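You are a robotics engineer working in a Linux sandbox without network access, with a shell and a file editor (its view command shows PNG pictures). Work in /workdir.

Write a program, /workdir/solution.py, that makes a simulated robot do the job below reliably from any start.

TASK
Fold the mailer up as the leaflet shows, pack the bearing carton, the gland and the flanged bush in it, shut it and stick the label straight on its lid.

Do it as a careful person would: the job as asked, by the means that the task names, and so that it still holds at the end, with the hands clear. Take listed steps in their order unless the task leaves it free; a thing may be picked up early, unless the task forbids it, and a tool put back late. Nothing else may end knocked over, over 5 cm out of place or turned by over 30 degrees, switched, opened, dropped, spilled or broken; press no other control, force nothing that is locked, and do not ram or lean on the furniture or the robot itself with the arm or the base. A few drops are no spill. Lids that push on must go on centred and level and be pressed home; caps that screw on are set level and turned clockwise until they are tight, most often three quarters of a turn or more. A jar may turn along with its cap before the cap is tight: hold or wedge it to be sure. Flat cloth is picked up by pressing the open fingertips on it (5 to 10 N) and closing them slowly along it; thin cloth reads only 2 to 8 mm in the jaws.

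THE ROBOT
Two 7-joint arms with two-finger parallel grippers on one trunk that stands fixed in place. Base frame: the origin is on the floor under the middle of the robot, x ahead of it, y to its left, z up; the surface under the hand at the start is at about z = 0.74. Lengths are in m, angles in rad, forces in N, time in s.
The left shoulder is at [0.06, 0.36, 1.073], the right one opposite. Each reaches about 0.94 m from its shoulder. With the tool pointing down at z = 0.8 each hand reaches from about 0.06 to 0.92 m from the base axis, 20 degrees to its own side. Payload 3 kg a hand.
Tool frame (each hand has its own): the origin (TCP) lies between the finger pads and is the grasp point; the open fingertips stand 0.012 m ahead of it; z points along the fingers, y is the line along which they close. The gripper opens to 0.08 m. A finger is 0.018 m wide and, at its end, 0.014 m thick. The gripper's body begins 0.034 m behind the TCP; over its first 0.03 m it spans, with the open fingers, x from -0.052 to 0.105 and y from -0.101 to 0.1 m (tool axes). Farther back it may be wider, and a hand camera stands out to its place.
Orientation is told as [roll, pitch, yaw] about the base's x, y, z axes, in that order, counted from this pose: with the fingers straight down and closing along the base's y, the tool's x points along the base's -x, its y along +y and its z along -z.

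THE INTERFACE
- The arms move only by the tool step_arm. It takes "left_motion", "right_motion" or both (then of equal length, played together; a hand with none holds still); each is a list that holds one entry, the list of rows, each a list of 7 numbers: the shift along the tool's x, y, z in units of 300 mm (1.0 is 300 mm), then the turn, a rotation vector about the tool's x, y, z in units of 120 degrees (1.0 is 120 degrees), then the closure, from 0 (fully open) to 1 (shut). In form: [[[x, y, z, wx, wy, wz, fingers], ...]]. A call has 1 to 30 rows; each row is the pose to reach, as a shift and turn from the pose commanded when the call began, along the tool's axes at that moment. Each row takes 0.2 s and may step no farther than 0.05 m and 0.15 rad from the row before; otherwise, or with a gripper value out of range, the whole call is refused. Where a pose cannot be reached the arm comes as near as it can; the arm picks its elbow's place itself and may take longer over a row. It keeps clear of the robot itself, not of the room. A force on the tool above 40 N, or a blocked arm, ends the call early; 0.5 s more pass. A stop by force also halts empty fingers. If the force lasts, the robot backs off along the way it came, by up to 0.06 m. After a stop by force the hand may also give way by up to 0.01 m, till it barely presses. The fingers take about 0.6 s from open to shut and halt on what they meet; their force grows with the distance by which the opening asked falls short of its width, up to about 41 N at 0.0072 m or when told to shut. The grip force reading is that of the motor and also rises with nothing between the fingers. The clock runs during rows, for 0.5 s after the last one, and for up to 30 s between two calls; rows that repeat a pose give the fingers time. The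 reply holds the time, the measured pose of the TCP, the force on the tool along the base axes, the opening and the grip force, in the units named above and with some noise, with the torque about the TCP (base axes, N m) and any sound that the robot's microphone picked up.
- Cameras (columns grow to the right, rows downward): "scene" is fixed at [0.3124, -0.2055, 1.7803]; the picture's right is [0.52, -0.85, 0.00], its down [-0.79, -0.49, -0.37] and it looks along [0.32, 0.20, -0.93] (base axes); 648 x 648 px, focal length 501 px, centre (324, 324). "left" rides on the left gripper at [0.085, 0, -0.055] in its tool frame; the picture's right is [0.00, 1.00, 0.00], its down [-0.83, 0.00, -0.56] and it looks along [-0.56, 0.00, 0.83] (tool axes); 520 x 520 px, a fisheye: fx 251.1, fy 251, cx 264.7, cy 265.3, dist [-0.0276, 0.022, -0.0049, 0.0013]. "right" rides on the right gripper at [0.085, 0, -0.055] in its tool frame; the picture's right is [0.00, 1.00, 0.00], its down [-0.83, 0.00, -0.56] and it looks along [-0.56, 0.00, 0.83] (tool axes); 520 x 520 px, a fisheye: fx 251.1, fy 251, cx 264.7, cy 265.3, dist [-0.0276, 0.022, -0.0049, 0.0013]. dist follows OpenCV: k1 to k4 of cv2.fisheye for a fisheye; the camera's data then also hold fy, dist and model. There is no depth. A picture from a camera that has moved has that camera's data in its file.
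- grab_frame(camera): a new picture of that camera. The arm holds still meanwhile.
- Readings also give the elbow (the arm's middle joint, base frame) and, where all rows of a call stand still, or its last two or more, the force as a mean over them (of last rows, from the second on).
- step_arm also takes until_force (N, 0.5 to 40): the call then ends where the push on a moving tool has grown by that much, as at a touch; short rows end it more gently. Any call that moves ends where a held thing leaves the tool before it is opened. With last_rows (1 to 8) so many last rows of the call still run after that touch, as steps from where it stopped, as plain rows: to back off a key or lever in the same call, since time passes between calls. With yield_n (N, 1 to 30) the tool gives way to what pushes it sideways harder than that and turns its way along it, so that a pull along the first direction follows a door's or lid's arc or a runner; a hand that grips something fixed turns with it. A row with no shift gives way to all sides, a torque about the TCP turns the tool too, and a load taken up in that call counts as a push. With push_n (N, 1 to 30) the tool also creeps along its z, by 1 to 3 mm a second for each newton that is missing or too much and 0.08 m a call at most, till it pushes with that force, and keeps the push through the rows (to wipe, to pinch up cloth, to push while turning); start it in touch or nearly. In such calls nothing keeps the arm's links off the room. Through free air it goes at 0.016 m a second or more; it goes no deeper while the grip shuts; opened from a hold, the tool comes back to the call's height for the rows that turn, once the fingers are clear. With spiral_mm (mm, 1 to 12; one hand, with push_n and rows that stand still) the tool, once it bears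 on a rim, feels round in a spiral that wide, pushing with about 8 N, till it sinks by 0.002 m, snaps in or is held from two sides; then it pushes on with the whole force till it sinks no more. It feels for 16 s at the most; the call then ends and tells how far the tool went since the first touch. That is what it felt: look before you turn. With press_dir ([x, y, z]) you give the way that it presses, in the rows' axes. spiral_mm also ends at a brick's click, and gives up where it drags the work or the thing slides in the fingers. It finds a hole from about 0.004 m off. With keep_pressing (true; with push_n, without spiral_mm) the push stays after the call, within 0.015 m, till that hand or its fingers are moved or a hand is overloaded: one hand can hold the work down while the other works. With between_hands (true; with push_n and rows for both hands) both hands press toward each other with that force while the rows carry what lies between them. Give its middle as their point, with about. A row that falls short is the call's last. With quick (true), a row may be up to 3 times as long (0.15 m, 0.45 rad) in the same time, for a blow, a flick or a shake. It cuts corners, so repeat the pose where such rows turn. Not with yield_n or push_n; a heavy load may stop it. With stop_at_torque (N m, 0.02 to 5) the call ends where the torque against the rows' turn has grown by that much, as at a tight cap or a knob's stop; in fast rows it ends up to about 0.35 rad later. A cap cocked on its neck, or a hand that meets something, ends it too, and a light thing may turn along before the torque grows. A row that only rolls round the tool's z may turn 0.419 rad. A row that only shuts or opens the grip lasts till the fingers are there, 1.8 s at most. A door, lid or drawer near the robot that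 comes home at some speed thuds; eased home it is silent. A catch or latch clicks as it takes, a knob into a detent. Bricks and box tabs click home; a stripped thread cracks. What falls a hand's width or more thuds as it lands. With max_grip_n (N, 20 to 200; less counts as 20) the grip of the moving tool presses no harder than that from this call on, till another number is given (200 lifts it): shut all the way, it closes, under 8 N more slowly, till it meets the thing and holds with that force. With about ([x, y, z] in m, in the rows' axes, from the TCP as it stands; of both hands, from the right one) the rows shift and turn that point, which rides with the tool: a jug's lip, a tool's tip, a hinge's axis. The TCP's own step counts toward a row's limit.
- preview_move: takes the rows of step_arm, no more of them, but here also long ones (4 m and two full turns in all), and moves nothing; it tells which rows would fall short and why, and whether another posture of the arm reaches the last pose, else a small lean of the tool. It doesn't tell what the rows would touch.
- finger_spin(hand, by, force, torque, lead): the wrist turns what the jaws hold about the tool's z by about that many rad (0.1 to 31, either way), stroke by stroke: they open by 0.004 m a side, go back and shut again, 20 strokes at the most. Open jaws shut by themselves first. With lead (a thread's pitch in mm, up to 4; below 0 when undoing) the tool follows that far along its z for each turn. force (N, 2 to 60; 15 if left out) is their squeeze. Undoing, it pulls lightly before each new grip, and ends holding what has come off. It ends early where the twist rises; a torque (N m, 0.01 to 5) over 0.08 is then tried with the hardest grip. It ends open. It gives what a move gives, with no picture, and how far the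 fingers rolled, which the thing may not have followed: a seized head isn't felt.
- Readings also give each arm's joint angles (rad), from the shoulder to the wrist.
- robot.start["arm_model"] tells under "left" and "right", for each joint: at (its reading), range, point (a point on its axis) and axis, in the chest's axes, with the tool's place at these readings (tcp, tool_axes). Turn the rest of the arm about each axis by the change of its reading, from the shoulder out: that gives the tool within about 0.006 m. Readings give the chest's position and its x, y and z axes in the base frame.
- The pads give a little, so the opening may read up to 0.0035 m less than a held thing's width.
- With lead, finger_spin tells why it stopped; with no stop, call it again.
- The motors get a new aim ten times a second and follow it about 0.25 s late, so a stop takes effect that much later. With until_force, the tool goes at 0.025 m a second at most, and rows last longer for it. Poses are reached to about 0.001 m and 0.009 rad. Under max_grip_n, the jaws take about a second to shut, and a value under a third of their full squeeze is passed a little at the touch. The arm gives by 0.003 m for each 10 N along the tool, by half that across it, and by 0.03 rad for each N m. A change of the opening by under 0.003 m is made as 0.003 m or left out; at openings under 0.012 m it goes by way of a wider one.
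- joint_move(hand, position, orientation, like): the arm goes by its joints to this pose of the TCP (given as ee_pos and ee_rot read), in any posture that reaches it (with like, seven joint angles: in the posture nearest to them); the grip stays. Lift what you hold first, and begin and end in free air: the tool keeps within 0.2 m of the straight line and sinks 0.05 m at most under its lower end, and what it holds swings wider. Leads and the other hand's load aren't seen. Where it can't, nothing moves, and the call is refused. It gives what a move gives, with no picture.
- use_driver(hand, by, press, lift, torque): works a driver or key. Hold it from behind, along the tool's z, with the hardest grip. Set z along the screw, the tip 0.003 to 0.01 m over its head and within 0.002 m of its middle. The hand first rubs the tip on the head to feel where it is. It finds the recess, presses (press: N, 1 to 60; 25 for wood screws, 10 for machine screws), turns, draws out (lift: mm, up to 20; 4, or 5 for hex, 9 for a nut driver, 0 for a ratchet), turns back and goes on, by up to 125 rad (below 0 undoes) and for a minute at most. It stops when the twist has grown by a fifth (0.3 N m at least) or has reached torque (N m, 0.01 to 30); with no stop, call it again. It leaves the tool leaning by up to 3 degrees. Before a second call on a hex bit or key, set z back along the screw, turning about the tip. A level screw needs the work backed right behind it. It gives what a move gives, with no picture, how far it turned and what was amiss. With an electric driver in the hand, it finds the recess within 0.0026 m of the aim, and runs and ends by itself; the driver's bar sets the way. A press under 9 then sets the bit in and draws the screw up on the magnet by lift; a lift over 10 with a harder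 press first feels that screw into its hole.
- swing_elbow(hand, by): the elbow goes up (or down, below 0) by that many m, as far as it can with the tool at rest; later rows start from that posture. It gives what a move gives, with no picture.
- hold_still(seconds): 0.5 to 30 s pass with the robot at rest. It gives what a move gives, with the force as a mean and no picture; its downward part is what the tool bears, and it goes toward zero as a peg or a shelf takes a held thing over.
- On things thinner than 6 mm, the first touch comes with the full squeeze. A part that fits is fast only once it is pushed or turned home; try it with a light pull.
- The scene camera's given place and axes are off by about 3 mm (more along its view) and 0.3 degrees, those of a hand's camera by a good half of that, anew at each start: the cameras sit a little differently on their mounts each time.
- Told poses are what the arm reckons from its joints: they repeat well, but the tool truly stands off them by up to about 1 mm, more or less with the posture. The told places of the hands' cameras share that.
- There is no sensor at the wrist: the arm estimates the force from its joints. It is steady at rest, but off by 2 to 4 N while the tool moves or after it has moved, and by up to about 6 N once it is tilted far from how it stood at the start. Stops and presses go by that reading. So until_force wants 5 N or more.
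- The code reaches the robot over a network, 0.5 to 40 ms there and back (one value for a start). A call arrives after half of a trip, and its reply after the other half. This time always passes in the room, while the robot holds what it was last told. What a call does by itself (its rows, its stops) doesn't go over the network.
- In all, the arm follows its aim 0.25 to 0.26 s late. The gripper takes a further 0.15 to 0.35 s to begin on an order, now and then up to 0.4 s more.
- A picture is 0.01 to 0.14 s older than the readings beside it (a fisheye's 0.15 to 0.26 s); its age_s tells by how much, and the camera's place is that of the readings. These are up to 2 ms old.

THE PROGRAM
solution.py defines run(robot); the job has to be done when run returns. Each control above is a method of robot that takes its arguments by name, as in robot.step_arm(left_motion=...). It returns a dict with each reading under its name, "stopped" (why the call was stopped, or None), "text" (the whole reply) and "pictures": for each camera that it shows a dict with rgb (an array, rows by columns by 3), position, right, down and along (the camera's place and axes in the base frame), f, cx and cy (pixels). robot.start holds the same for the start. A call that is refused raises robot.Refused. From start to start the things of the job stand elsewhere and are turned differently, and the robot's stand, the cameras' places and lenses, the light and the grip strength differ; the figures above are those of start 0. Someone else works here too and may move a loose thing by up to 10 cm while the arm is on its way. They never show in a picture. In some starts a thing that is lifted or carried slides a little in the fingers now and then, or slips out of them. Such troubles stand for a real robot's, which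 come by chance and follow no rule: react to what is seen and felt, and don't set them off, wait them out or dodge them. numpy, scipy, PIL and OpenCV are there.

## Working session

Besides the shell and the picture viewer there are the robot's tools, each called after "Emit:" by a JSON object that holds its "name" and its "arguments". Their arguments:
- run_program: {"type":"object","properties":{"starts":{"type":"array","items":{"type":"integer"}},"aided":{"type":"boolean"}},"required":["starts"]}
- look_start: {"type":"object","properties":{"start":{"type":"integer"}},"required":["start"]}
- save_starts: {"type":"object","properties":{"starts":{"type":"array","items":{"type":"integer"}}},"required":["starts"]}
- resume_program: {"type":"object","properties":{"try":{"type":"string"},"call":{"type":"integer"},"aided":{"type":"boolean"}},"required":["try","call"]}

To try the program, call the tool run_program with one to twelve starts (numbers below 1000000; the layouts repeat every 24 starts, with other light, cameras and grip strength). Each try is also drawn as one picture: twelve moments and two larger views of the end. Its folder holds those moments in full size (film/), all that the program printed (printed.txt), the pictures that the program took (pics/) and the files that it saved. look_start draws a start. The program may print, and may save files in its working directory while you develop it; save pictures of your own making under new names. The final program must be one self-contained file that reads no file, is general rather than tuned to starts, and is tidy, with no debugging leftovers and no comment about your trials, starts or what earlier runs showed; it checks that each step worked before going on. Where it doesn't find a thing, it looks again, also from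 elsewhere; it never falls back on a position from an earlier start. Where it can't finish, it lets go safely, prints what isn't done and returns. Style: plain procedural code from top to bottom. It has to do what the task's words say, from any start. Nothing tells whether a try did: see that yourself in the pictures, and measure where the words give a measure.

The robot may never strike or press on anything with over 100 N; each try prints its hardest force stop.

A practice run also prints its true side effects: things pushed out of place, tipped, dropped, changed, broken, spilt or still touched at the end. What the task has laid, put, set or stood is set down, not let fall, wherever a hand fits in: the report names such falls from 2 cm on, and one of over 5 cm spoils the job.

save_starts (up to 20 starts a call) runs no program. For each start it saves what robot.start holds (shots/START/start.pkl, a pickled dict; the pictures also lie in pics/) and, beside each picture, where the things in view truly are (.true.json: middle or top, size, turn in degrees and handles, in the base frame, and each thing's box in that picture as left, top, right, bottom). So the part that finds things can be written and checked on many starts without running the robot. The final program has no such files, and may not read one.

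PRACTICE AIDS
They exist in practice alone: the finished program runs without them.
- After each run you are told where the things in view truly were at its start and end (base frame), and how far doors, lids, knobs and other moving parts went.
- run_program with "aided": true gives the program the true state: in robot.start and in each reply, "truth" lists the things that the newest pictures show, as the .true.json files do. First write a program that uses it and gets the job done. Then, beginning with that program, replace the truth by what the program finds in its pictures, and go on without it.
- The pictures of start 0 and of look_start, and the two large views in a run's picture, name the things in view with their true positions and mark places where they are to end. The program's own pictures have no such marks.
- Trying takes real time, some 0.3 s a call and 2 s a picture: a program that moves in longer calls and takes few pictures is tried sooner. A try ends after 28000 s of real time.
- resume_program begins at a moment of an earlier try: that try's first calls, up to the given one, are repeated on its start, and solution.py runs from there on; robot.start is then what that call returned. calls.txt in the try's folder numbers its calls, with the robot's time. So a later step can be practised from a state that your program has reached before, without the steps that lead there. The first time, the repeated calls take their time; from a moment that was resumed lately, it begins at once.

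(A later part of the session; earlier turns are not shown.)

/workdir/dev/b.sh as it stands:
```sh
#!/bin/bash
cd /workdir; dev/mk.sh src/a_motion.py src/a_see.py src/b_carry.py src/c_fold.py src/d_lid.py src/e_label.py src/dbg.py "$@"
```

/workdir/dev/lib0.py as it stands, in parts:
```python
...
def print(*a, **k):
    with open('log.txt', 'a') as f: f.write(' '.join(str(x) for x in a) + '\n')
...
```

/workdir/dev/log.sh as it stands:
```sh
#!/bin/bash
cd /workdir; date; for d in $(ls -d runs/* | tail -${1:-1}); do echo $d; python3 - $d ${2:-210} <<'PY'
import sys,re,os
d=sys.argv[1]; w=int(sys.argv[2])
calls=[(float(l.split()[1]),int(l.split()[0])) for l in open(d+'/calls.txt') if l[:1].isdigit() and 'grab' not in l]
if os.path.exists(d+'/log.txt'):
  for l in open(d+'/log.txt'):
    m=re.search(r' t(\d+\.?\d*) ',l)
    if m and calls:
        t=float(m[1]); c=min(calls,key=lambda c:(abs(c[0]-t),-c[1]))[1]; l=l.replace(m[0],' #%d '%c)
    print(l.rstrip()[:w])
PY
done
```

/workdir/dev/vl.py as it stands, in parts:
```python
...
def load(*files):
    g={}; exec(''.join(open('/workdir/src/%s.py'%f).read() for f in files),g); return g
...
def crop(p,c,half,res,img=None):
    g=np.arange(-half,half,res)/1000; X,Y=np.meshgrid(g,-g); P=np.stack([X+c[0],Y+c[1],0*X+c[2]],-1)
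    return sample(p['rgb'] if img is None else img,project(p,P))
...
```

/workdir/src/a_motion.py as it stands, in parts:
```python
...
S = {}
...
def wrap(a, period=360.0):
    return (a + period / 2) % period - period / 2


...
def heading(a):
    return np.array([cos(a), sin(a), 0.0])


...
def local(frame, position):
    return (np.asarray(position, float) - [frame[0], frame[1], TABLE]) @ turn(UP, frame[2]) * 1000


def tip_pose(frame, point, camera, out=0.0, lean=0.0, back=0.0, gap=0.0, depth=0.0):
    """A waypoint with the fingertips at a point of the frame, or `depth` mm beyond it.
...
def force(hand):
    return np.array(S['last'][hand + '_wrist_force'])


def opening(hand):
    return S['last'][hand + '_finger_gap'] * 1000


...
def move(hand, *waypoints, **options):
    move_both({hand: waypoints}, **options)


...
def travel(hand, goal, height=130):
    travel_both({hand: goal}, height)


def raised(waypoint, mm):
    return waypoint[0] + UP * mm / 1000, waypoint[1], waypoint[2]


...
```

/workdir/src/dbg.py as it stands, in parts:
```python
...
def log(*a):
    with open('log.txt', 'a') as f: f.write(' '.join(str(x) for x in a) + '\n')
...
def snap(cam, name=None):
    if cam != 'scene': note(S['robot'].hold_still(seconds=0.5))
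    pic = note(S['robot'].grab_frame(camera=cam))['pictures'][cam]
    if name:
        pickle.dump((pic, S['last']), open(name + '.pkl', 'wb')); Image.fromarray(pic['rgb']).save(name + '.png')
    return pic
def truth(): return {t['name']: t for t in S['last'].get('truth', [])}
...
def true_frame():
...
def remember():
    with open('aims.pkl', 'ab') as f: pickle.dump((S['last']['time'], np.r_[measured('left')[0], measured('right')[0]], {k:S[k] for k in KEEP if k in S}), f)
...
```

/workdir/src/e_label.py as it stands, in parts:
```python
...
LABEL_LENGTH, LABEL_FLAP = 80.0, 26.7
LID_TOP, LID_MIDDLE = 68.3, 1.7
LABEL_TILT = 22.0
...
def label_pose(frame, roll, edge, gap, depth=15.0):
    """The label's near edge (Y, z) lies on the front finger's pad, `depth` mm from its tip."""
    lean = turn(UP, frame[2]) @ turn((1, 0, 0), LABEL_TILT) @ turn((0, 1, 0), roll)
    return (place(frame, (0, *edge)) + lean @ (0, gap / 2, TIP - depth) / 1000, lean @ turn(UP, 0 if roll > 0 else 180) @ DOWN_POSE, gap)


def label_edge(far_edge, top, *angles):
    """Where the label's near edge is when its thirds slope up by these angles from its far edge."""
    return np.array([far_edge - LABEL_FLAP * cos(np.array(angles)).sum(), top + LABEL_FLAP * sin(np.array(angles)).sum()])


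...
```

```bash
cd /workdir && cat src/b_carry.py src/d_lid.py
```

```text
# ---------------------------------------------------------------- the flat blank and its surroundings

TURN_POINT = np.array([0.0, 55.0, 0.0])     # middle of the smallest circle round the blank
TRUNK_EDGE = 0.17
PART_RADIUS = {'bearing carton': 36, 'gland': 21, 'flanged bush': 19}
PART_WIDTH = {'bearing carton': 50, 'gland': 36, 'flanged bush': 38}
PART_PERIOD = {'bearing carton': 90, 'gland': 60, 'flanged bush': 30}
GRASP_HEIGHT = 7.0
HAND_BODY = np.array([(x, y, 0) for x in (-25, 25) for y in (-101, 0, 101)] + [(108, 0, 0), (-55, 0, 0)])   # the camera is toward +x
UPRIGHT_REACH = 0.782
SLIDE_HEIGHT = 1.4
CORNERS = list(product((1, -1), ('front', 'back', 'notch'), (0, 90, 180, 270)))     # the side, the corner and the camera's heading
OPPOSITE_CORNERS = [(i, j) for (i, a), (j, b) in product(enumerate(CORNERS), repeat=2)
                    if a[0] != b[0] and {a[1], b[1]} in ({'front', 'back'}, {'notch'})]


def edge_frame():
    """Where the front wall stands out over the table's edge, as far as the robot's stand leaves room for a finger."""
    return S['edge'] + 0.1235 - np.clip(S['edge'] - TRUNK_EDGE - 0.02, 0.008, 0.018), 0.09, -90.0


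def at_edge(frame, goal):
    """Whether a finger fits between the table's edge and the robot's stand under the front wall."""
    x, y, _ = place(frame, (PINCH_X, -123.5, 0))
    return max(TRUNK_EDGE + 0.018, S['edge'] - 0.03) < x < S['edge'] - 0.007 and apart(frame, goal) < 25


def work_frame():
    """Where the blank is folded: front wall toward the robot, clear of the leaflet, with room for a hand beside the feeder."""
    hand_room = [(x, y, 0) for x in (260, 310, 360) for y in range(-140, 141, 35)]

    def cost(spot):
        room = free_room(place(spot, np.vstack([OUTLINE, hand_room])))
        return 20 * max(0, 16 - room) + 5000 * max(0, max(0.45, S['edge'] + 0.115) - spot[0]) + 1000 * abs(spot[0] - 0.48) + 700 * spot[1]
    return min([(x, y, -90.0) for x in np.arange(0.34, 0.64, 0.005) for y in np.arange(0.09, 0.28, 0.01)], key=cost)


def frames_between(a, b):
    """Frames from a (left out) to b, in short steps, turning about the blank's middle."""
    p, q = place(a, TURN_POINT), place(b, TURN_POINT)
    count = int(max(1, np.ceil(np.linalg.norm(q - p) / 0.015), np.ceil(abs(b[2] - a[2]) / 4)))
    return [about_middle(p + t * (q - p), a[2] + t * (b[2] - a[2])) for t in np.arange(1, count + 1) / count]


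def near(frame, other):
    """The frame, with its yaw counted within half a turn of the other's."""
    return frame[0], frame[1], other[2] + wrap(frame[2] - other[2])


def way_to_work(frame):
    """Sideways first, and then away from the robot, so as to pass the leaflet."""
    beside = near((frame[0], *S['work'][1:]), frame)
    return frames_between(frame, beside) + frames_between(beside, near(S['work'], frame))


def about_middle(middle, yaw):
    return (*(middle[:2] - (turn(UP, yaw) @ TURN_POINT)[:2] / 1000), yaw)


def on_table(frame, overhang):
    """The frame, moved back so that the blank overhangs the table's edge by no more than that: a whole flap would droop and catch."""
    return (frame[0] + max(0, S['edge'] - overhang - place(frame, OUTLINE)[:, 0].min()), *frame[1:])


def corner_point(side, corner, camera, play_mm):
    """The shut fingertips in an inside corner of the blank: beside the front ear or the back ear, or in the notch beside the lid."""
    wide, deep = (HALF_FINGER, THICK_FINGER) if camera % 180 == 0 else (THICK_FINGER, HALF_FINGER)
    x, y = {'front': (150.2 + wide + play_mm, -59 - deep - play_mm), 'back': (150.2 + wide + play_mm, 59 + deep + play_mm),
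            'notch': (93.5 + 2 * deep + wide + 2 * play_mm, 120 + deep + play_mm)}[corner]
    return np.array([side * x, y, 0])


def corner_pose(frame, hand, corner, play_mm=1.0, z=0.0):
    """A hand in a corner, leaning toward its shoulder where it would not reach that far upright."""
    point = corner_point(*corner, play_mm)
    reach, azimuth = from_shoulder(hand, place(frame, point))
    askew = wrap(azimuth - frame[2], 90)
    out, lean = azimuth + 180 - frame[2] - askew, np.clip((reach - UPRIGHT_REACH) / 0.0031 / cos(askew), 0, 23)
    low_edge = sin(lean) * (HALF_FINGER * abs(cos(out - corner[2])) + THICK_FINGER * abs(sin(out - corner[2])))
    return tip_pose(frame, point + UP * (z + low_edge), corner[2], out, lean)


def strokes_of(way):
    """Cuts a way into strokes (frames, the hands' opposite corners), each as long as one hold allows, and tells how awkward they are."""
    hands = np.array([[corner_point(*corner, 4), *(corner_point(*corner, 4) + HAND_BODY @ turn(UP, corner[2]).T)] for corner in CORNERS])
    points = np.array([place(frame, hands) for frame in way])
    tips, roomy = points[:, :, 0].T, S['room'][map_cells(points)].min(axis=2).T > 8
    yaws = np.array([[frame[2] + camera + 180 for frame in way] for *_, camera in CORNERS])
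    picks = dict(zip(HANDS, np.array(OPPOSITE_CORNERS).T))
    strains, elbow_room = 0, 0
    for hand, own in picks.items():
        reach, azimuth = from_shoulder(hand, tips)
        possible = roomy & (np.abs(wrap(yaws - yaw_middle(hand, tips))) < 145) & (reach > 0.325) & (reach < UPRIGHT_REACH + 0.05)
        strains += np.where(possible, np.abs(wrap(yaws)) / 900 + 60 * np.maximum(0, reach - UPRIGHT_REACH), np.inf)[own]
        other = picks[OTHER[hand]]
        elbow_room = np.maximum(elbow_room, reach[other] * sin(azimuth[other] - azimuth[own]) * SIDE[hand])
    strains += np.where(elbow_room > 0.13, 30 * np.maximum(0, 0.2 - elbow_room), np.inf)
    strokes, cost, at = [], 0.0, 0
    while at < len(way) - 1:
        totals = np.cumsum(strains[:, at:], axis=1)
        count = np.isfinite(totals).sum(axis=1).max()
        if count < 2:
            return strokes, np.inf
        best = totals[:, count - 1].argmin()
        strokes.append((way[at:at + count], {hand: CORNERS[own[best]] for hand, own in picks.items()}))
        cost, at = cost + 6 + totals[best, count - 1], at + count - 1
    return strokes, cost


def ways_between(start, goal):
    """Ways that slide, turn and slide the blank to the goal, each with how far it lets the blank overhang."""
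    twist = wrap(goal[2] - start[2])
    if apart(start, goal) < 45:
        return [([start] + frames_between(start, near(goal, start)), 0)]
    twists, ways = [twist, twist - np.copysign(360, twist)][:1 + (abs(twist) > 140)], []
    for twist, overhang, aside, share in product(twists, (0, 0.016, 0.032), (-0.18, -0.13, -0.08, -0.04, 0, 0.04, 0.08), (0, 0.3, 0.6)):
        spot, end = place(goal, TURN_POINT) + (0, aside, 0), (*goal[:2], start[2] + twist)
        stops = [start] + [on_table(frame, overhang) for frame in (about_middle(spot, start[2] + share * twist), about_middle(spot, end[2]), end)]
        way = [start] + [on_table(frame, overhang) for a, b in zip(stops, stops[1:]) for frame in frames_between(a, b)]
        way = [start] + [frame for a, b in zip(way, way[1:] + [end]) for frame in (frames_between(a, b) if apart(a, b) > 32 else [b])]
        ways.append((way, overhang))
    return ways


def plan_slide(start, goal):
    """The strokes along that way to the goal which keeps best clear and in reach."""
    plans = []
    for way, overhang in ways_between(start, goal):
        room = np.array([free_room(place(frame, OUTLINE)) for frame in way])
        tight = np.maximum(0, np.minimum(16, room[0] + 3 * np.arange(len(way))) - room)
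        strokes, cost = strokes_of(way)
        plans.append((cost + (tight ** 2).sum() / 5 + 200 * overhang + 30 * max(0, max(frame[1] for frame in way) - goal[1]), strokes))
    cost, strokes = min(plans, key=lambda plan: plan[0]); log('plan %.1f' % cost, [len(frames) for frames, _ in strokes])
    check(np.isfinite(cost), 'the hands have no room to slide the mailer')
    return strokes


def slide_stroke(way, hold):
    """Takes the blank along a way, caged by the hands' fingertips, unless it has moved or a fingertip comes down on it."""
    def poses(frames, play_mm, z=SLIDE_HEIGHT):
        return {hand: [corner_pose(frame, hand, hold[hand], play_mm, z) for frame in frames] for hand in HANDS}
    travel_both({hand: corner_pose(way[0], hand, hold[hand], 9, 110) for hand in HANDS}); log('hold', hold, len(way))
    if has_moved(*HANDS):
        return
    travel_both({hand: corner_pose(way[0], hand, hold[hand], 9, 10) for hand in HANDS}, 120)
    if not play(poses(way[:1], 9, 1), 3) and all(measured(hand)[0][2] - S['aim'][hand][0][2] < 0.0012 for hand in HANDS):
        st('down', way[0]); stop = play(poses(way[:1], 1), 3) or play(poses(way[1:], 1), 16, 4.5); st('slid', way[-1])
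        S['frame'] = min(way, key=lambda frame: sum(np.linalg.norm(corner_pose(frame, hand, hold[hand])[0] - measured(hand)[0]) for hand in HANDS))
        if not stop:
            play(poses(way[-1:], 5), 3)
    move_both({hand: [raised(S['aim'][hand], 60)] for hand in HANDS})
    travel_both({hand: (*look_pose(square_to_robot(S['frame']), hand)[:2], 0) for hand in HANDS}, 130)
    see_mailer(HANDS)


# ---------------------------------------------------------------- the parts

def part_pose(position, z, grasp, gap):
    camera, lean = grasp
    return tip_pose((position[0], position[1], 0), (0, 0, z), camera, camera + 180, lean, gap=gap)


def choose_grasp(name):
    """The heading of the hand's camera, and the lean that a part near the left shoulder calls for."""
    part = S['parts'][name]
    reach, azimuth = from_shoulder('left', part)

    def lean(camera):
        return max(0, 0.335 - reach) / 0.0036 / max(0.1, cos(camera - azimuth - 180))

    def cost(camera):
        fingers = [part[:2] + heading(camera + side)[:2] * 0.048 for side in (90, -90)]
        near = min([1000 * np.linalg.norm(finger - other[:2]) - PART_RADIUS[key]
                    for finger in fingers for key, other in S['parts'].items() if key != name] + [16])
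        return abs(wrap(camera - azimuth - 180)) / 20 + max(0, lean(camera) - 30) - near - min(10, free_room(place((*part[:2], camera), HAND_BODY))) / 2
    camera = min((part[2] + turns for turns in range(0, 360, PART_PERIOD[name])), key=cost)
    return camera, min(38, lean(camera))


def holds_part(name):
    return 20 < opening('left') < PART_WIDTH[name] + 8


def pick_part(name):
    """Takes a part from the table with the left hand, after a last look at it. Returns the grasp."""
    for _ in range(6):
        part, grasp = S['parts'][name], choose_grasp(name)
        travel('left', part_pose(part, 65, grasp, 80), 100)
        seen = see_part(name, take_pictures('left'))
        twist = wrap(seen[2] - part[2], PART_PERIOD[name])
        if np.hypot(seen[0] - part[0], seen[1] - part[1]) > 0.012 or abs(twist) > 12:
            continue
        grasp = (grasp[0] + twist, grasp[1])
        travel('left', part_pose(seen, 26, grasp, 80), 30)
        if not play({'left': [part_pose(seen, GRASP_HEIGHT, grasp, 80)]}, step=4):
            grip('left', 0, 3, max_grip_n=20); st('gripped ' + name, S['frame'], ['left'])
            if holds_part(name):
                return grasp
            let_go('left', 80)
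        move('left', raised(S['aim']['left'], 55))
    raise Trouble('the %s could not be taken' % name)


def parking_spot(way, name):
    """None if the part is out of the blank's way and in easy reach, else the nearest free spot that is."""
    cage = [(x, y, 0) for x in (-175, 175) for y in (-90, 90, 140)]
    hand_room = [(x, y, 0) for x in (-260, -300, -340) for y in (-25, 15)] + [(-215, 85, 0), (-260, 85, 0)]
    swept = np.vstack([place(frame, np.vstack([OUTLINE, cage])) for frame in way] + [place(way[-1], hand_room)])[:, :2]

    def clear(spot, margin):
        return (spot[1] > way[-1][1] + 0.22 and from_shoulder('left', spot)[0] > 0.316 + margin / 1000
                and 1000 * np.linalg.norm(swept - spot, axis=1).min() > PART_RADIUS[name] + margin)
    here = np.array(S['parts'][name][:2])
    if clear(here, 20):
        return None
    spots = [np.array([x, y]) for x in np.arange(S['edge'] + 0.06, 0.82, 0.02) for y in np.arange(0.3, 0.64, 0.02)]
    spots = [spot for spot in spots if free_room(spot) > 50 and free_room(spot + (0.06, 0)) > 50 and from_shoulder('left', spot)[0] < 0.76
             and all(np.linalg.norm(spot - other[:2]) > 0.085 for key, other in S['parts'].items() if key != name) and clear(spot, 34)]
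    if not spots:
        raise Trouble('no free spot for the %s' % name)
    return min(spots, key=lambda spot: np.linalg.norm(spot - here))


def park_part(name, spot):
    before = pick_part(name)
    S['parts'][name] = (*spot, 0.0)
    reach, azimuth = from_shoulder('left', spot)
    grasp = (azimuth + 180, before[1])
    travel('left', part_pose(spot, GRASP_HEIGHT + 10, grasp, 0), 42)
    if holds_part(name):
        play({'left': [part_pose(spot, GRASP_HEIGHT + 0.3, grasp, 0)]}, step=2.5); st('parked ' + name, S['frame'], ['left'])
    let_go('left', 80)
    move('left', raised(S['aim']['left'], 60))
    see_part(name, take_pictures('left'))


def clear_the_way(strokes):
    """Puts aside the parts that lie in the blank's way."""
    way = [frame for frames, _ in strokes for frame in frames]
    way += way_to_work(way[-1])
    for _ in range(9):
        spots = [(name, spot) for name in PART_HEIGHT for spot in [parking_spot(way, name)] if spot is not None]
        if not spots:
            return
        travel('right', rest_pose('right'), 200)
        park_part(*spots[0])
    raise Trouble('the parts could not be put aside')


def bring_to_edge():
    """Slides the blank till its front wall overhangs the table's edge."""
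    goal, lag = edge_frame(), 0.002; log('edge %.3f' % S['edge'], 'work', np.round(S['work'], 3), 'from', np.round(S['frame'], 3))
    for _ in range(10):
        strokes = plan_slide(S['frame'], (goal[0] - lag, *goal[1:]))
        clear_the_way(strokes)
        for way, hold in strokes:
            if at_edge(S['frame'], goal) or apart(S['frame'], way[0]) > 20:
                break
            slide_stroke([near(S['frame'], way[0])] + way[1:], hold)
        if at_edge(S['frame'], goal):
            return
        if apart(S['frame'], goal) < 15:
            lag += (place(S['frame'], (PINCH_X, -123.5, 0)) - place(goal, (PINCH_X, -123.5, 0)))[0]
    raise Trouble('the mailer did not come to the edge')


# ---------------------------------------------------------------- packing

PACKING = {'gland': (-49, -22, 12, 15), 'flanged bush': (49, -22, 12, 15), 'bearing carton': (0, -2, 0, 24)}


def packing_pose(frame, name, above=0.0, gap=0.0):
    x, y, lean, z = PACKING[name]
    return tip_pose(frame, (x, y, z + above), -90, 180 if x > 0 else 0, lean, gap=gap)


def put_in(name):
    """Brings a part round the lid's wing and sets it down in the box. Tells whether it stayed in the fingers till there."""
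    travel('right', look_pose(S['frame'], 'right', (60, 0, 0)), 260)
    pick_part(name)
    see_mailer(['right'])
    for height in (60, 270, 270):
        frame = S['frame']
        beside = [(*tip_pose(frame, point, -90)[:2], None) for point in ((-265, 20, 90), (-175, -12, 90))]
        if local(frame, S['aim']['left'][0])[1] > 0 or height > 60:
            move('left', *route('left', beside[0], height), beside[1])
        travel('left', packing_pose(frame, name, 70), 100)
        if not has_moved('right'):
            break
    if holds_part(name):
        play({'left': [packing_pose(frame, name, 12)]}, step=16)
        play({'left': [packing_pose(frame, name)]}, step=3); st('down', frame)
    held = holds_part(name)
    let_go('left', opening('left') + 7)
    move('left', packing_pose(frame, name, 72, None), *beside[::-1])
    if not held:
        travel('left', tip_pose(frame, (-20, 10, 240), -90, gap=80), 260)
        see_part(name, take_pictures('left'))
        travel('left', beside[0], 260)
    return held


def in_box(name):
    x, y, _ = local(S['frame'], (*S['parts'][name][:2], TABLE))
    return abs(x) < 82 and abs(y) < 50


def pack():
    for name in PACKING:
        check(any(put_in(name) or in_box(name) for _ in range(4)), 'the %s did not get into the box' % name); where()
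        del S['parts'][name]


# ---------------------------------------------------------------- the lid

LID_HINGE = np.array([0.0, 59.0, 66.6])
LID_LENGTH, TUCK_LENGTH, WING_HINGE = 114.6, 58.0, 87.0


def wing_pose(frame, hand, x, y, gap, z=128):
    """A hand that comes from its own side, with the fingers closing across the upright lid."""
    return tip_pose(frame, (SIDE[hand] * (x + 3.5), y, z), outward(hand), outward(hand), 66, gap=gap)


def fold_wing(frame, hand):
    """The front finger sweeps the wing round, and the fingers then squeeze it flat on the lid."""
    def sweep(angle, z=128):
        return wing_pose(frame, hand, WING_HINGE + 44 * cos(angle) + MID * sin(angle),
                         LID_HINGE[1] - 44 * sin(angle) + MID * cos(angle) + THICK_FINGER + 20, 40, z)
    travel(hand, wing_pose(frame, hand, 175, 110, 40), 190)
    move(hand, sweep(-20), step=25); st('behind', frame)
    move(hand, *[sweep(angle) for angle in (0, 15, 30, 45, 60, 75, 90)], step=12); st('90', frame)
    move(hand, wing_pose(frame, hand, 62, 49, 40), step=8); st('in', frame)
    move(hand, *[wing_pose(frame, hand, 62, 58 - gap * 9 / 40, gap) for gap in (32, 24, 16, 8, 0, 0)], max_grip_n=200); st('squeezed', frame)
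    check(4 < opening(hand) < 9, 'the %s wing is not folded' % hand)


def leave_wing(frame, hand):
    move(hand, *[wing_pose(frame, hand, 62, 58 - gap * 9 / 40, gap) for gap in (12, 12, 24, 40, 40)]); st('opened', frame)
    move(hand, wing_pose(frame, hand, 130, 49, 40), step=14); st('rest', frame)


def lid_point(lid, tuck, radius):
    """A point (Y, z) on the outside of the lid or its tuck, that far from the crease between them (below 0: on the lid)."""
    angle = lid + (tuck if radius > 0 else 0)
    return LID_HINGE[1:] + LID_LENGTH * np.array([-sin(lid), cos(lid)]) + [MID * cos(angle) - radius * sin(angle), MID * sin(angle) + radius * cos(angle)]


def tuck_pose(frame, hand, point, lean, gap, back):
    return tip_pose(frame, (0, *point), outward(hand), -90, lean, back, gap)


def straddling(frame, hand, lid):
    """The fingertips on both faces of the lid's front corner."""
    front, rear = lid_point(lid, 110, 42), lid_point(lid, 110, -46)
    return tuck_pose(frame, hand, (front + rear) / 2, np.degrees(np.arctan2(*(rear - front)[::-1])), np.linalg.norm(rear - front), 0)


def fold_tuck(frame, hand):
    """The front finger sweeps the tuck over, and the rear one then closes on the lid behind it."""
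    def sweep(angle, gap=76):
        back = np.interp(angle, (35, 70), (THICK_FINGER, 0)) + gap / 2
        return tuck_pose(frame, hand, lid_point(0, angle, np.interp(angle, (35, 70), (48, 42))), np.interp(angle, (-25, 35), (-8, -32)), gap, -back)
    travel(hand, sweep(-25), 275); st('behind', frame)
    move(hand, *[sweep(angle) for angle in (0, 15, 35, 55, 70)], step=10); st('70', frame)
    move(hand, *[sweep(angle) for angle in (85, 100, 110)], step=8); st('110', frame)
    move(hand, sweep(110, 66), *[straddling(frame, hand, 0)] * 3, step=6); st('straddled', frame)


def shut_lid(frame, hand):
    """The fingers swing the lid down with its tuck bent in, till the tuck is behind the front wall, and one presses it home."""
    def pressing(lid, lean, gap=80):
        return tuck_pose(frame, hand, lid_point(lid, 0, -46), lean, gap, gap / 2)
    for lids in ((8, 16, 24, 32), (38, 44, 50), (55, 60, 64)):
        move(hand, *[straddling(frame, hand, lid) for lid in lids], step=9, swing=4); st('lid %d' % lids[-1], frame)
    move(hand, pressing(65, 20, 60), pressing(67, 10, 76), step=4, swing=4); st('open', frame)
    move(hand, *[pressing(lid, 0) for lid in (74, 80, 86, 90)], step=5, swing=4); st('lid 90', frame)
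    move(hand, raised(pressing(90, 0), -3), step=1); st('pressed', frame)
    move(hand, raised(pressing(90, 0), 80), step=10); st('off', frame)


def shut():
    """Folds the wings and the tuck, each while the other hand holds the box, and shuts the lid."""
    for _ in range(3):
        travel('left', pinch_pose(S['frame'], 'left', 90, 90, 30), 100)
        if not has_moved('right'):
            break
        travel('left', look_pose(S['frame'], 'left'), 270)
    take_front_wall('left', 50, 88.5)
    if apart(S['frame'], S['work']) > 25:
        travel('right', look_pose(S['work'], 'right', (60, 0, 40)), 270)
        move('left', *[pinch_pose(frame, 'left', 88.5, 50.5) for frame in way_to_work(S['frame'])], step=12, swing=3)
        S['frame'] = S['work']
        see_mailer(['right'])
    frame = S['frame']
    fold_wing(frame, 'right')
    leave_front_wall('left')
    fold_wing(frame, 'left')
    leave_wing(frame, 'left')
    fold_tuck(frame, 'left')
    leave_wing(frame, 'right')
    shut_lid(frame, 'left')
    travel_both({hand: look_pose(frame, hand) for hand in HANDS}, 200)
    see_mailer(HANDS, *[{'lid': lid, 'tuck': 90, 'left wing': 95, 'right wing': 95} for lid in (90, 70, 50)]); where()
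    check(angle_of('lid') > 84, 'the lid did not stay shut')
```

```bash
cd /workdir && ls runs | tail -12; for s in 52 53 54 55 56 59; do echo == $s; grep -E "^label|share|on lid" runs/107_start$s/log.txt | cut -c1-200; done; ls runs/107_start52 | grep -v "^v" | head -30
```

```text
103_start51
104_start51
105_start51
106_start51
107_start52
107_start53
107_start54
107_start55
107_start56
107_start57
107_start58
107_start59
== 52
share 0.04464286
label taken t496.6 g0.6 ([462.1, 82.0, 143.0], -5.0, 70, [0.845, 0.921]) 91.2
label laid t513.5 g60.2 ([2.6, -42.2, 95.0], 0.3, 48, [0.805, 0.865]) 91.2
on lid 0.48 [-8.4 -1.1  0. ] 0.5
label pressed t558.0 g79.6 ([-19.4, 28.4, 67.0], 91.2, 2, [0.806, 0.809]) 91.5
== 53
share 0.042857144
label taken t545.3 g0.5 ([474.1, 72.9, 140.0], 28.8, 70, [0.842, 0.918]) 91.1
label laid t562.7 g60.5 ([-0.2, 1.7, 66.0], -0.1, 2, [0.804, 0.808]) 91.3
on lid 1.00 [-0.5  1.8  0. ] 0.2
label pressed t587.7 g79.9 ([-0.9, 2.1, 66.0], -0.1, 2, [0.804, 0.808]) 91.5
== 54
share 0.043401226
label taken t523.3 g0.6 ([442.7, 168.6, 142.0], 31.3, 70, [0.844, 0.919]) 90.3
label laid t541.1 g60.5 ([2.0, -45.0, 96.0], -3.5, 49, [0.806, 0.867]) 90.3
== 55
share 0.042857144
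label taken t501.2 g0.3 ([500.9, 12.1, 142.0], 5.2, 70, [0.845, 0.92]) 90.7
label laid t518.6 g60.2 ([1.8, 2.4, 67.0], 0.3, 4, [0.804, 0.809]) 91.2
== 56
share 0.042857144
label taken t494.6 g0.3 ([501.2, 127.9, 143.0], 25.6, 70, [0.845, 0.92]) 91.2
label laid t512.1 g60.3 ([2.1, -43.0, 96.0], -3.2, 50, [0.805, 0.866]) 91.2
on lid 0.64 [-3.8  0.4  0. ] -0.6
label pressed t557.9 g80.0 ([-14.0, 10.8, 66.0], 90.0, 2, [0.805, 0.808]) 91.5
== 59
share 0.603125
label taken t490.8 g0.0 ([431.1, 259.5, 75.0], -22.3, 0, [0.815, 0.815]) 91.2
label laid t509.2 g60.0 ([430.9, 260.1, 75.0], -22.2, 0, [0.815, 0.815]) 91.2
on lid 0.00 [0. 0. 0.] 0.0
label pressed t534.2 g79.7 ([431.3, 259.3, 75.0], -22.2, 0, [0.815, 0.815]) 91.5
aims.pkl
calls.txt
film
film.png
label_laid.pkl
label_laid.png
label_pressed.pkl
label_pressed.png
label_taken.pkl
label_taken.png
log.txt
pics
printed.txt
room.npy
solution.py
trouble.pkl
trouble.png
```

```bash
cd /workdir && python3 -c "
from PIL import Image
ims=[Image.open(f'runs/107_start{s}/label_{t}.png') for t in ('taken','laid') for s in (52,53,54)]
W=Image.new('RGB',(1560,1040))
for i,im in enumerate(ims): W.paste(im,((i%3)*520,(i//3)*520))
W.save('/tmp/a.png')"; python3 - <<'E'
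import pickle
p,l=pickle.load(open('/workdir/runs/107_start52/label_taken.pkl','rb'))
for t in l['truth']:
    if 'label' in t['name'] or 'feeder' in t['name']: print(t)
print(l['right_ee_pos'],l['right_ee_rot'])
E
```

```text
{'name': 'label', 'centre': [0.551, -0.367, 0.883], 'size': [0.06, 0.08, 0.0], 'yaw': -95.0, 'tilt': 70, 'foot_top_z': [0.845, 0.921]}
{'name': 'label feeder', 'centre': [0.576, -0.369, 0.777], 'size': [0.12, 0.118, 0.075], 'yaw': -95.0, 'tilt': 0, 'foot_top_z': [0.74, 0.815]}
[0.5383, -0.363, 0.9177] [0.443, 0.509, -1.428]
```

View /tmp/a.png

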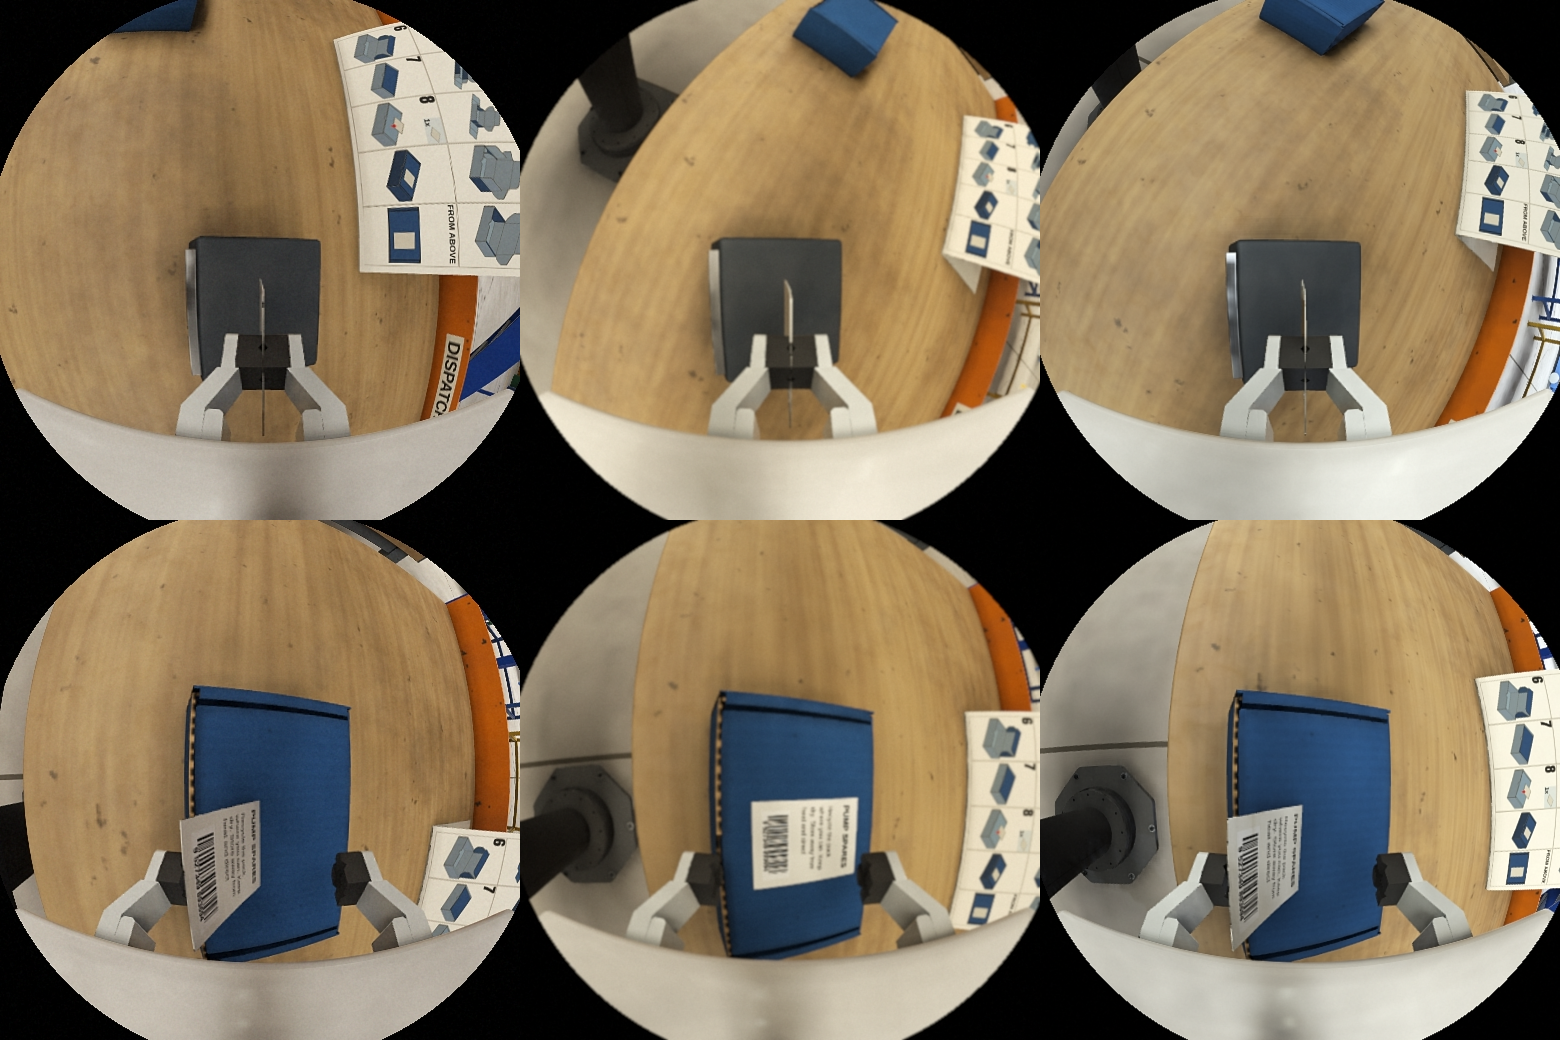

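```bash
cd /workdir && sed -n 298,312p runs/107_start52/calls.txt | cut -c1-150; cat src/t2.py; grep -n "roll" bak/c10/e_label.py bak/c11/e_label.py 2>/dev/null | head -8; ls dev; ls notes* 2>/dev/null
```

```text
298 494.5 s step_arm
299 495.5 s hold_still
300 495.5 s grab_frame
301 496.6 s hold_still
302 496.6 s grab_frame
303 499.0 s step_arm
304 500.5 s step_arm
305 501.6 s hold_still
306 501.6 s grab_frame
307 502.8 s step_arm
308 503.6 s step_arm
309 504.8 s step_arm
310 505.9 s step_arm
311 507.2 s step_arm
312 508.1 s step_arm

STOP_AT=3
def stand_clear(): pass
bak/c10/e_label.py:10:def label_roll(label):
bak/c10/e_label.py:15:def label_pose(frame, roll, edge, gap, depth=15.0):
bak/c10/e_label.py:17:    lean = turn(UP, frame[2]) @ turn((1, 0, 0), LABEL_TILT) @ turn((0, 1, 0), roll)
bak/c10/e_label.py:18:    return (place(frame, (0, *edge)) + lean @ (0, gap / 2, TIP - depth) / 1000, lean @ turn(UP, 0 if roll > 0 else 180) @ DOWN_POSE, gap)
bak/c10/e_label.py:27:    roll = label_roll(label)
bak/c10/e_label.py:30:        return label_pose(label, roll, label_edge(LABEL_LENGTH / 2 - clear, FEEDER_TOP, angle, 0, 0), gap, depth)
bak/c10/e_label.py:38:        move(hand, label_pose(label, roll, label_edge(LABEL_LENGTH / 2 - 8, FEEDER_TOP, *angles), 0), step=8)
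bak/c10/e_label.py:42:def lay_label(roll):
a.png
b.sh
brief.sh
cam.py
e1.py
e10.py
e11.py
e12.py
e13.py
e14.py
e15.py
e2.py
e3.py
e4.py
e5.py
e6.py
e7.py
e8.py
e9.py
ed.py
final.py
h1.py
k1.py
k2.py
k3.py
k4.py
k5.py
k6.py
kin.py
layouts.pkl
lib0.py
log.sh
m.png
m2.png
maps.pkl
mk.sh
mkmaps.py
montage.py
old_b_fold.py
strip.py
tp.py
v0.py
v1.py
v10.py
v11.py
v12.py
v13.py
v2.py
v3.py
v4.py
v5.py
v6.py
v7.py
v8.py
v9.py
vl.py
w1.py
w2.py
```

```bash
cd /workdir && cat > src/t2.py <<'E'

def stand_clear(): pass
def lb(tag):
    snap('left','L_'+tag); t=truth().get('label'); G=true_frame() or S['frame']
    log(tag,'t%.1f'%S['last']['time'],'g%.1f'%opening('right'),np.round(force('right'),1),t and (np.round(local(G,t['centre']),1).tolist(),round(float(wrap(t['yaw']-G[2])),1),t['tilt'],t['foot_top_z'])); remember()
def FIRST():
    roll=32
    def laying(*angles, gap=0):
        return label_pose(S['frame'], roll, label_edge(LID_MIDDLE + LABEL_LENGTH / 2, LID_TOP, *angles), gap)
    upright = 90 - LABEL_TILT
    travel('left', tip_pose(S['frame'], (-130, 0, 60), 0, 180, 40, gap=80), 200); lb('0')
    move('right', raised(laying(upright, upright, upright), 10), step=10)
    for i,angles in enumerate(((upright, upright, upright), (upright, 58, 45), (upright, 45, 20), (upright, 25, 0), (upright, 2, 0))):
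        move('right', laying(*angles), step=6); lb('1%d'%i)
    move('right', *[laying(upright, 2, 0, gap=gap) for gap in (14, 14, 30, 30)]); lb('2')
    move('right', laying(52, 2, 0, gap=30), step=5); lb('3')
    position, rotation, _ = S['aim']['right']
    for i in range(1,6):
        move('right', (position + heading(S['frame'][2] - 90) * 0.005*i, rotation, 30), step=5); lb('4%d'%i)
E
dev/b.sh src/t2.py
```

```text
(no output)
```

Emit:
{"name": "resume_program", "arguments": {"try": "107_start52", "call": 306, "aided": true}}

```text
start 52: the program ran to its end; ended at 533 s after 40 calls; force stops 0; side effects: none; picture: runs/108_start52/film.png
truly, at the start (base frame, m): mailer middle [0.451, -0.084, 0.741], turned -91.0 degrees; bearing carton middle [0.571, 0.138, 0.748], turned 106.0 degrees; mailer inside top [0.455, -0.084, 0.743], turned -91.0 degrees; gland middle [0.397, 0.25, 0.748], turned 152.0 degrees; flanged bush middle [0.311, 0.153, 0.749], turned 173.0 degrees; label middle [0.534, -0.365, 0.815], turned -95.0 degrees; label feeder middle [0.576, -0.369, 0.777], turned -95.0 degrees; mailer right back ear middle [0.539, -0.207, 0.741], turned to 0.0 degrees (shut 90.0, open 0.0); mailer right inner wall middle [0.447, -0.286, 0.741], turned to 0.0 degrees (shut 90.0, open 0.0); mailer right wall top middle [0.447, -0.25, 0.741], turned to 0.0 degrees (shut 90.0, open 0.0); mailer right outer wall middle [0.448, -0.215, 0.741], turned to -0.0 degrees (shut 90.0, open 0.0); mailer right lid wing middle [0.631, -0.199, 0.741], turned to 0.0 degrees (shut 90.0, open 0.0); mailer back wall middle [0.543, -0.086, 0.741], turned to -0.0 degrees (shut 90.0, open 0.0); mailer right front ear middle [0.358, -0.203, 0.741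], turned to -0.0 degrees (shut 90.0, open 0.0); mailer lid middle [0.633, -0.088, 0.741], turned to -0.0 degrees (shut 90.0, open 0.0); mailer tuck flap middle [0.719, -0.09, 0.741], turned to -0.0 degrees (shut 90.0, open 0.0)
truly, at the end (base frame, m): mailer middle [0.468, 0.095, 0.741], turned -90.0 degrees; label middle [0.486, 0.094, 0.807], turned -90.0 degrees; mailer left wall top middle [0.469, 0.19, 0.807], turned to 89.0 degrees (shut 90.0, open 0.0); mailer lid middle [0.469, 0.095, 0.804], turned to 91.2 degrees (shut 90.0, open 0.0); mailer left outer wall middle [0.469, 0.194, 0.774], turned to 89.6 degrees (shut 90.0, open 0.0); mailer left inner wall middle [0.469, 0.187, 0.775], turned to 90.4 degrees (shut 90.0, open 0.0); mailer left lid wing middle [0.47, 0.182, 0.78], turned to 90.3 degrees (shut 90.0, open 0.0); mailer tuck flap middle [0.412, 0.096, 0.773], turned to 88.4 degrees (shut 90.0, open 0.0); mailer front wall middle [0.409, 0.096, 0.774], turned to 89.3 degrees (shut 90.0, open 0.0); mailer left front ear middle [0.436, 0.19, 0.773], turned to 89.5 degrees (shut 90.0, open 0.0); mailer right lid wing middle [0.469, 0.014, 0.781], turned to 103.2 degrees (shut 90.0, open 0.0); mailer right wall top middle [0.468, 0.0, 0.807], turned to 88.4 degrees (shut 90.0, open 0.0); mailer back wall middle [0.527, 0.095, 0.774], turned to 91.1 degrees (shut 90.0, open 0.0); mailer right front ear middle [0.435, 0.0, 0.773], turned to 89.5 degrees (shut 90.0, open 0.0); mailer right inner wall middle [0.468, 0.004, 0.775], turned to 90.9 degrees (shut 90.0, open 0.0); mailer right outer wall middle [0.468, -0.003, 0.774], turned to 89.6 degrees (shut 90.0, open 0.0)
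truly, parts that move: mailer right back ear turns from 90 (shut) to 0 (open) degrees: 0 at the start, 0 to 172 on the way, 89.5 at the end; mailer right inner wall turns from 90 (shut) to 0 (open) degrees: 0 at the start, 0 to 110.6 on the way, 90.9 at the end; mailer right wall top turns from 90 (shut) to 0 (open) degrees: 0 at the start, 0 to 88.5 on the way, 88.4 at the end; mailer right outer wall turns from 90 (shut) to 0 (open) degrees: -0 at the start, -0 to 90.4 on the way, 89.6 at the end; mailer right lid wing turns from 90 (shut) to 0 (open) degrees: 0 at the start, 0 to 172 on the way, 103.2 at the end; mailer back wall turns from 90 (shut) to 0 (open) degrees: -0 at the start, -0 to 91.9 on the way, 91.1 at the end; mailer right front ear turns from 90 (shut) to 0 (open) degrees: -0 at the start, -15.1 to 170.5 on the way, 89.5 at the end; mailer lid turns from 90 (shut) to 0 (open) degrees: -0 at the start, -2.1 to 91.2 on the way, 91.2 at the end
The mailer is folded, packed, shut and labelled.
```

```bash
cd /workdir && dev/log.sh 1; cat > dev/mon.py <<'E'
import sys,glob
from PIL import Image,ImageDraw
fs=sorted(glob.glob(sys.argv[1])); box=tuple(map(int,sys.argv[2].split(','))) if len(sys.argv)>2 else (0,0,520,520); n=int(sys.argv[3]) if len(sys.argv)>3 else 4
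w=1500//n; h=w*(box[3]-box[1])//(box[2]-box[0])
W=Image.new('RGB',(w*n,h*((len(fs)+n-1)//n)))
for i,f in enumerate(fs):
    im=Image.open(f).crop(box).resize((w,h),Image.LANCZOS); ImageDraw.Draw(im).text((4,4),f.split('/')[-1],fill=(255,0,0)); W.paste(im,((i%n)*w,(i//n)*h))
W.save('/tmp/a.png')
E
python3 dev/mon.py 'runs/108_start52/L_*.png' 150,40,390,240 5
```

```text
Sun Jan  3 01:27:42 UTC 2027
runs/108_start52
0 #308 g0.6 [ 2.6  1.9 -1.2] ([1.1, 26.4, 135.0], 0.3, 70, [0.838, 0.913])
10 #312 g0.6 [ 1.8  1.2 -0.6] ([1.1, 26.4, 106.0], 0.3, 70, [0.808, 0.884])
11 #315 g0.6 [ 2.5  1.9 -1.5] ([1.1, 20.4, 101.0], 0.3, 59, [0.807, 0.875])
12 #318 g0.6 [ 2.1  1.7 -1.1] ([1.2, 15.4, 95.0], 0.3, 42, [0.807, 0.862])
13 #321 g0.6 [ 4.1  1.6 -2. ] ([1.2, 12.0, 86.0], 0.5, 26, [0.807, 0.845])
14 #324 g0.6 [ 2.5  1.8 -1. ] ([1.1, 11.0, 81.0], 0.5, 6, [0.806, 0.835])
2 #327 g30.6 [ 2.9  1.5 -1.2] ([1.1, 17.7, 80.0], 0.4, 17, [0.808, 0.832])
3 #330 g30.6 [ 2.5  1.5 -0.6] ([1.1, 18.7, 72.0], 0.4, 6, [0.808, 0.816])
41 #333 g30.6 [ 2.   1.5 -1.1] ([1.1, 17.7, 67.0], 0.4, 4, [0.805, 0.81])
42 #336 g30.6 [ 2.7  1.9 -1.6] ([1.1, 17.7, 67.0], 0.4, 4, [0.805, 0.81])
43 #339 g30.6 [ 2.3  1.2 -1.3] ([0.9, 17.9, 67.0], 0.5, 4, [0.805, 0.81])
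44 #342 g30.6 [ 2.2  2.3 -1.6] ([0.9, 17.9, 67.0], 0.5, 4, [0.805, 0.81])
45 #345 g30.6 [ 3.2  2.  -1. ] ([0.9, 17.9, 67.0], 0.5, 4, [0.805, 0.81])
== STAGE done, 0 left #345 M(-0.0 -1.3 -0.3)
```

View /tmp/a.png

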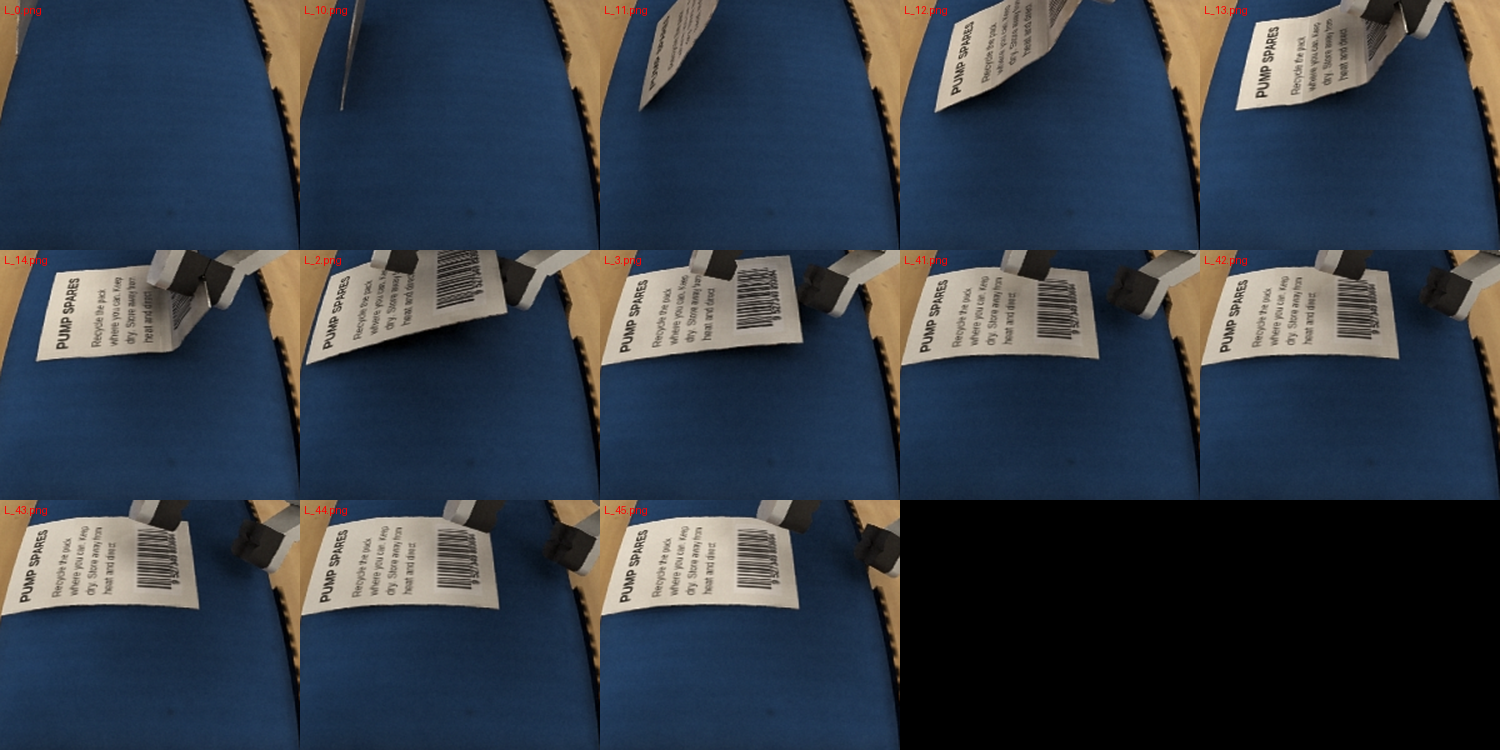

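```bash
cd /workdir && for d in runs/*; do if grep -q "def label_pose" $d/solution.py 2>/dev/null; then echo "$d $(grep -A4 'def label_pose' $d/solution.py | md5sum | cut -c1-6) $(grep -h 'LABEL_TILT.*=' $d/solution.py | head -1)"; fi; done | awk '{k=$2 $3 $4 $5 $6 $7 $8; if(k!=p)print; p=k}'; grep -l label runs/0[0-8]*/log.txt | head -30 | tr '\n' ' '
```

```text
runs/086_start4 4a47e5 LABEL_TILT = 22.0
runs/034_start4/log.txt runs/047_start4/log.txt runs/048_start4/log.txt runs/089_start25/log.txt 
```

```bash
cd /workdir && for r in 034 047 048; do echo == $r; cut -c1-170 runs/${r}_start4/log.txt | head -14; done; grep -n -i -B1 -A22 "def take_label\|def label_" runs/048_start4/solution.py | cut -c1-190 | head -80
```

```text
== 034
[{'name': 'label', 'centre': [0.534, -0.365, 0.815], 'size': [0.06, 0.08, 0.0], 'yaw': -95.0, 'tilt': 0, 'foot_top_z': [0.815, 0.816]}, {'name': 'label feeder', 'centre':
== 047
[('bearing carton', [0.571, 0.138, 0.748], 106.0), ('gland', [0.397, 0.25, 0.748], 152.0), ('flanged bush', [0.311, 0.153, 0.749], 173.0), ('label', [0.534, -0.365, 0.815
(np.float64(0.4500000000000001), np.float64(0.07), -90.0) 13
bearing carton [0.59 0.3 ]
parked 16.2
gland [0.33 0.28]
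STOP out of reach ['r as the arm can: row 2 (row 2: joint 4 at its end (1 is at the shoulder); short by 0.024 m and 0.0 rad)']
TROUBLE a move was stopped: out of reach
== 048
[('bearing carton', [0.571, 0.138, 0.748], 106.0), ('gland', [0.397, 0.25, 0.748], 152.0), ('flanged bush', [0.311, 0.153, 0.749], 173.0), ('label', [0.534, -0.365, 0.815
(np.float64(0.4500000000000001), np.float64(0.07), -90.0) 13
bearing carton [0.61 0.3 ]
parked 17.5
gland [0.41 0.42]
parked 29.5
flanged bush [0.53 0.38]
parked 44.0
caged t50 L(-166.2 68.4 12.5) F(-4 2 0) g0.0 R(165.9 -68.2 12.0) F(5 -0 1) g0.0 M(-0.9 -0.3 0.4) 
slid 13/13 t53 L(-165.5 67.9 12.7) F(0 -1 1) g0.0 R(165.1 -68.5 12.3) F(1 4 -1) g0.0 M(1.1 -0.4 0.5) 
end t55 L(-170.4 72.7 102.1) F(1 0 -1) g0.0 R(170.9 -73.8 102.2) F(2 2 -1) g0.0 M(1.0 -0.4 0.5) 
[('bearing carton', [0.61, 0.299, 0.748], 106.0), ('gland', [0.409, 0.42, 0.748], 152.0), ('flanged bush', [0.529, 0.38, 0.749], 173.0), ('label', [0.534, -0.365, 0.815],
```

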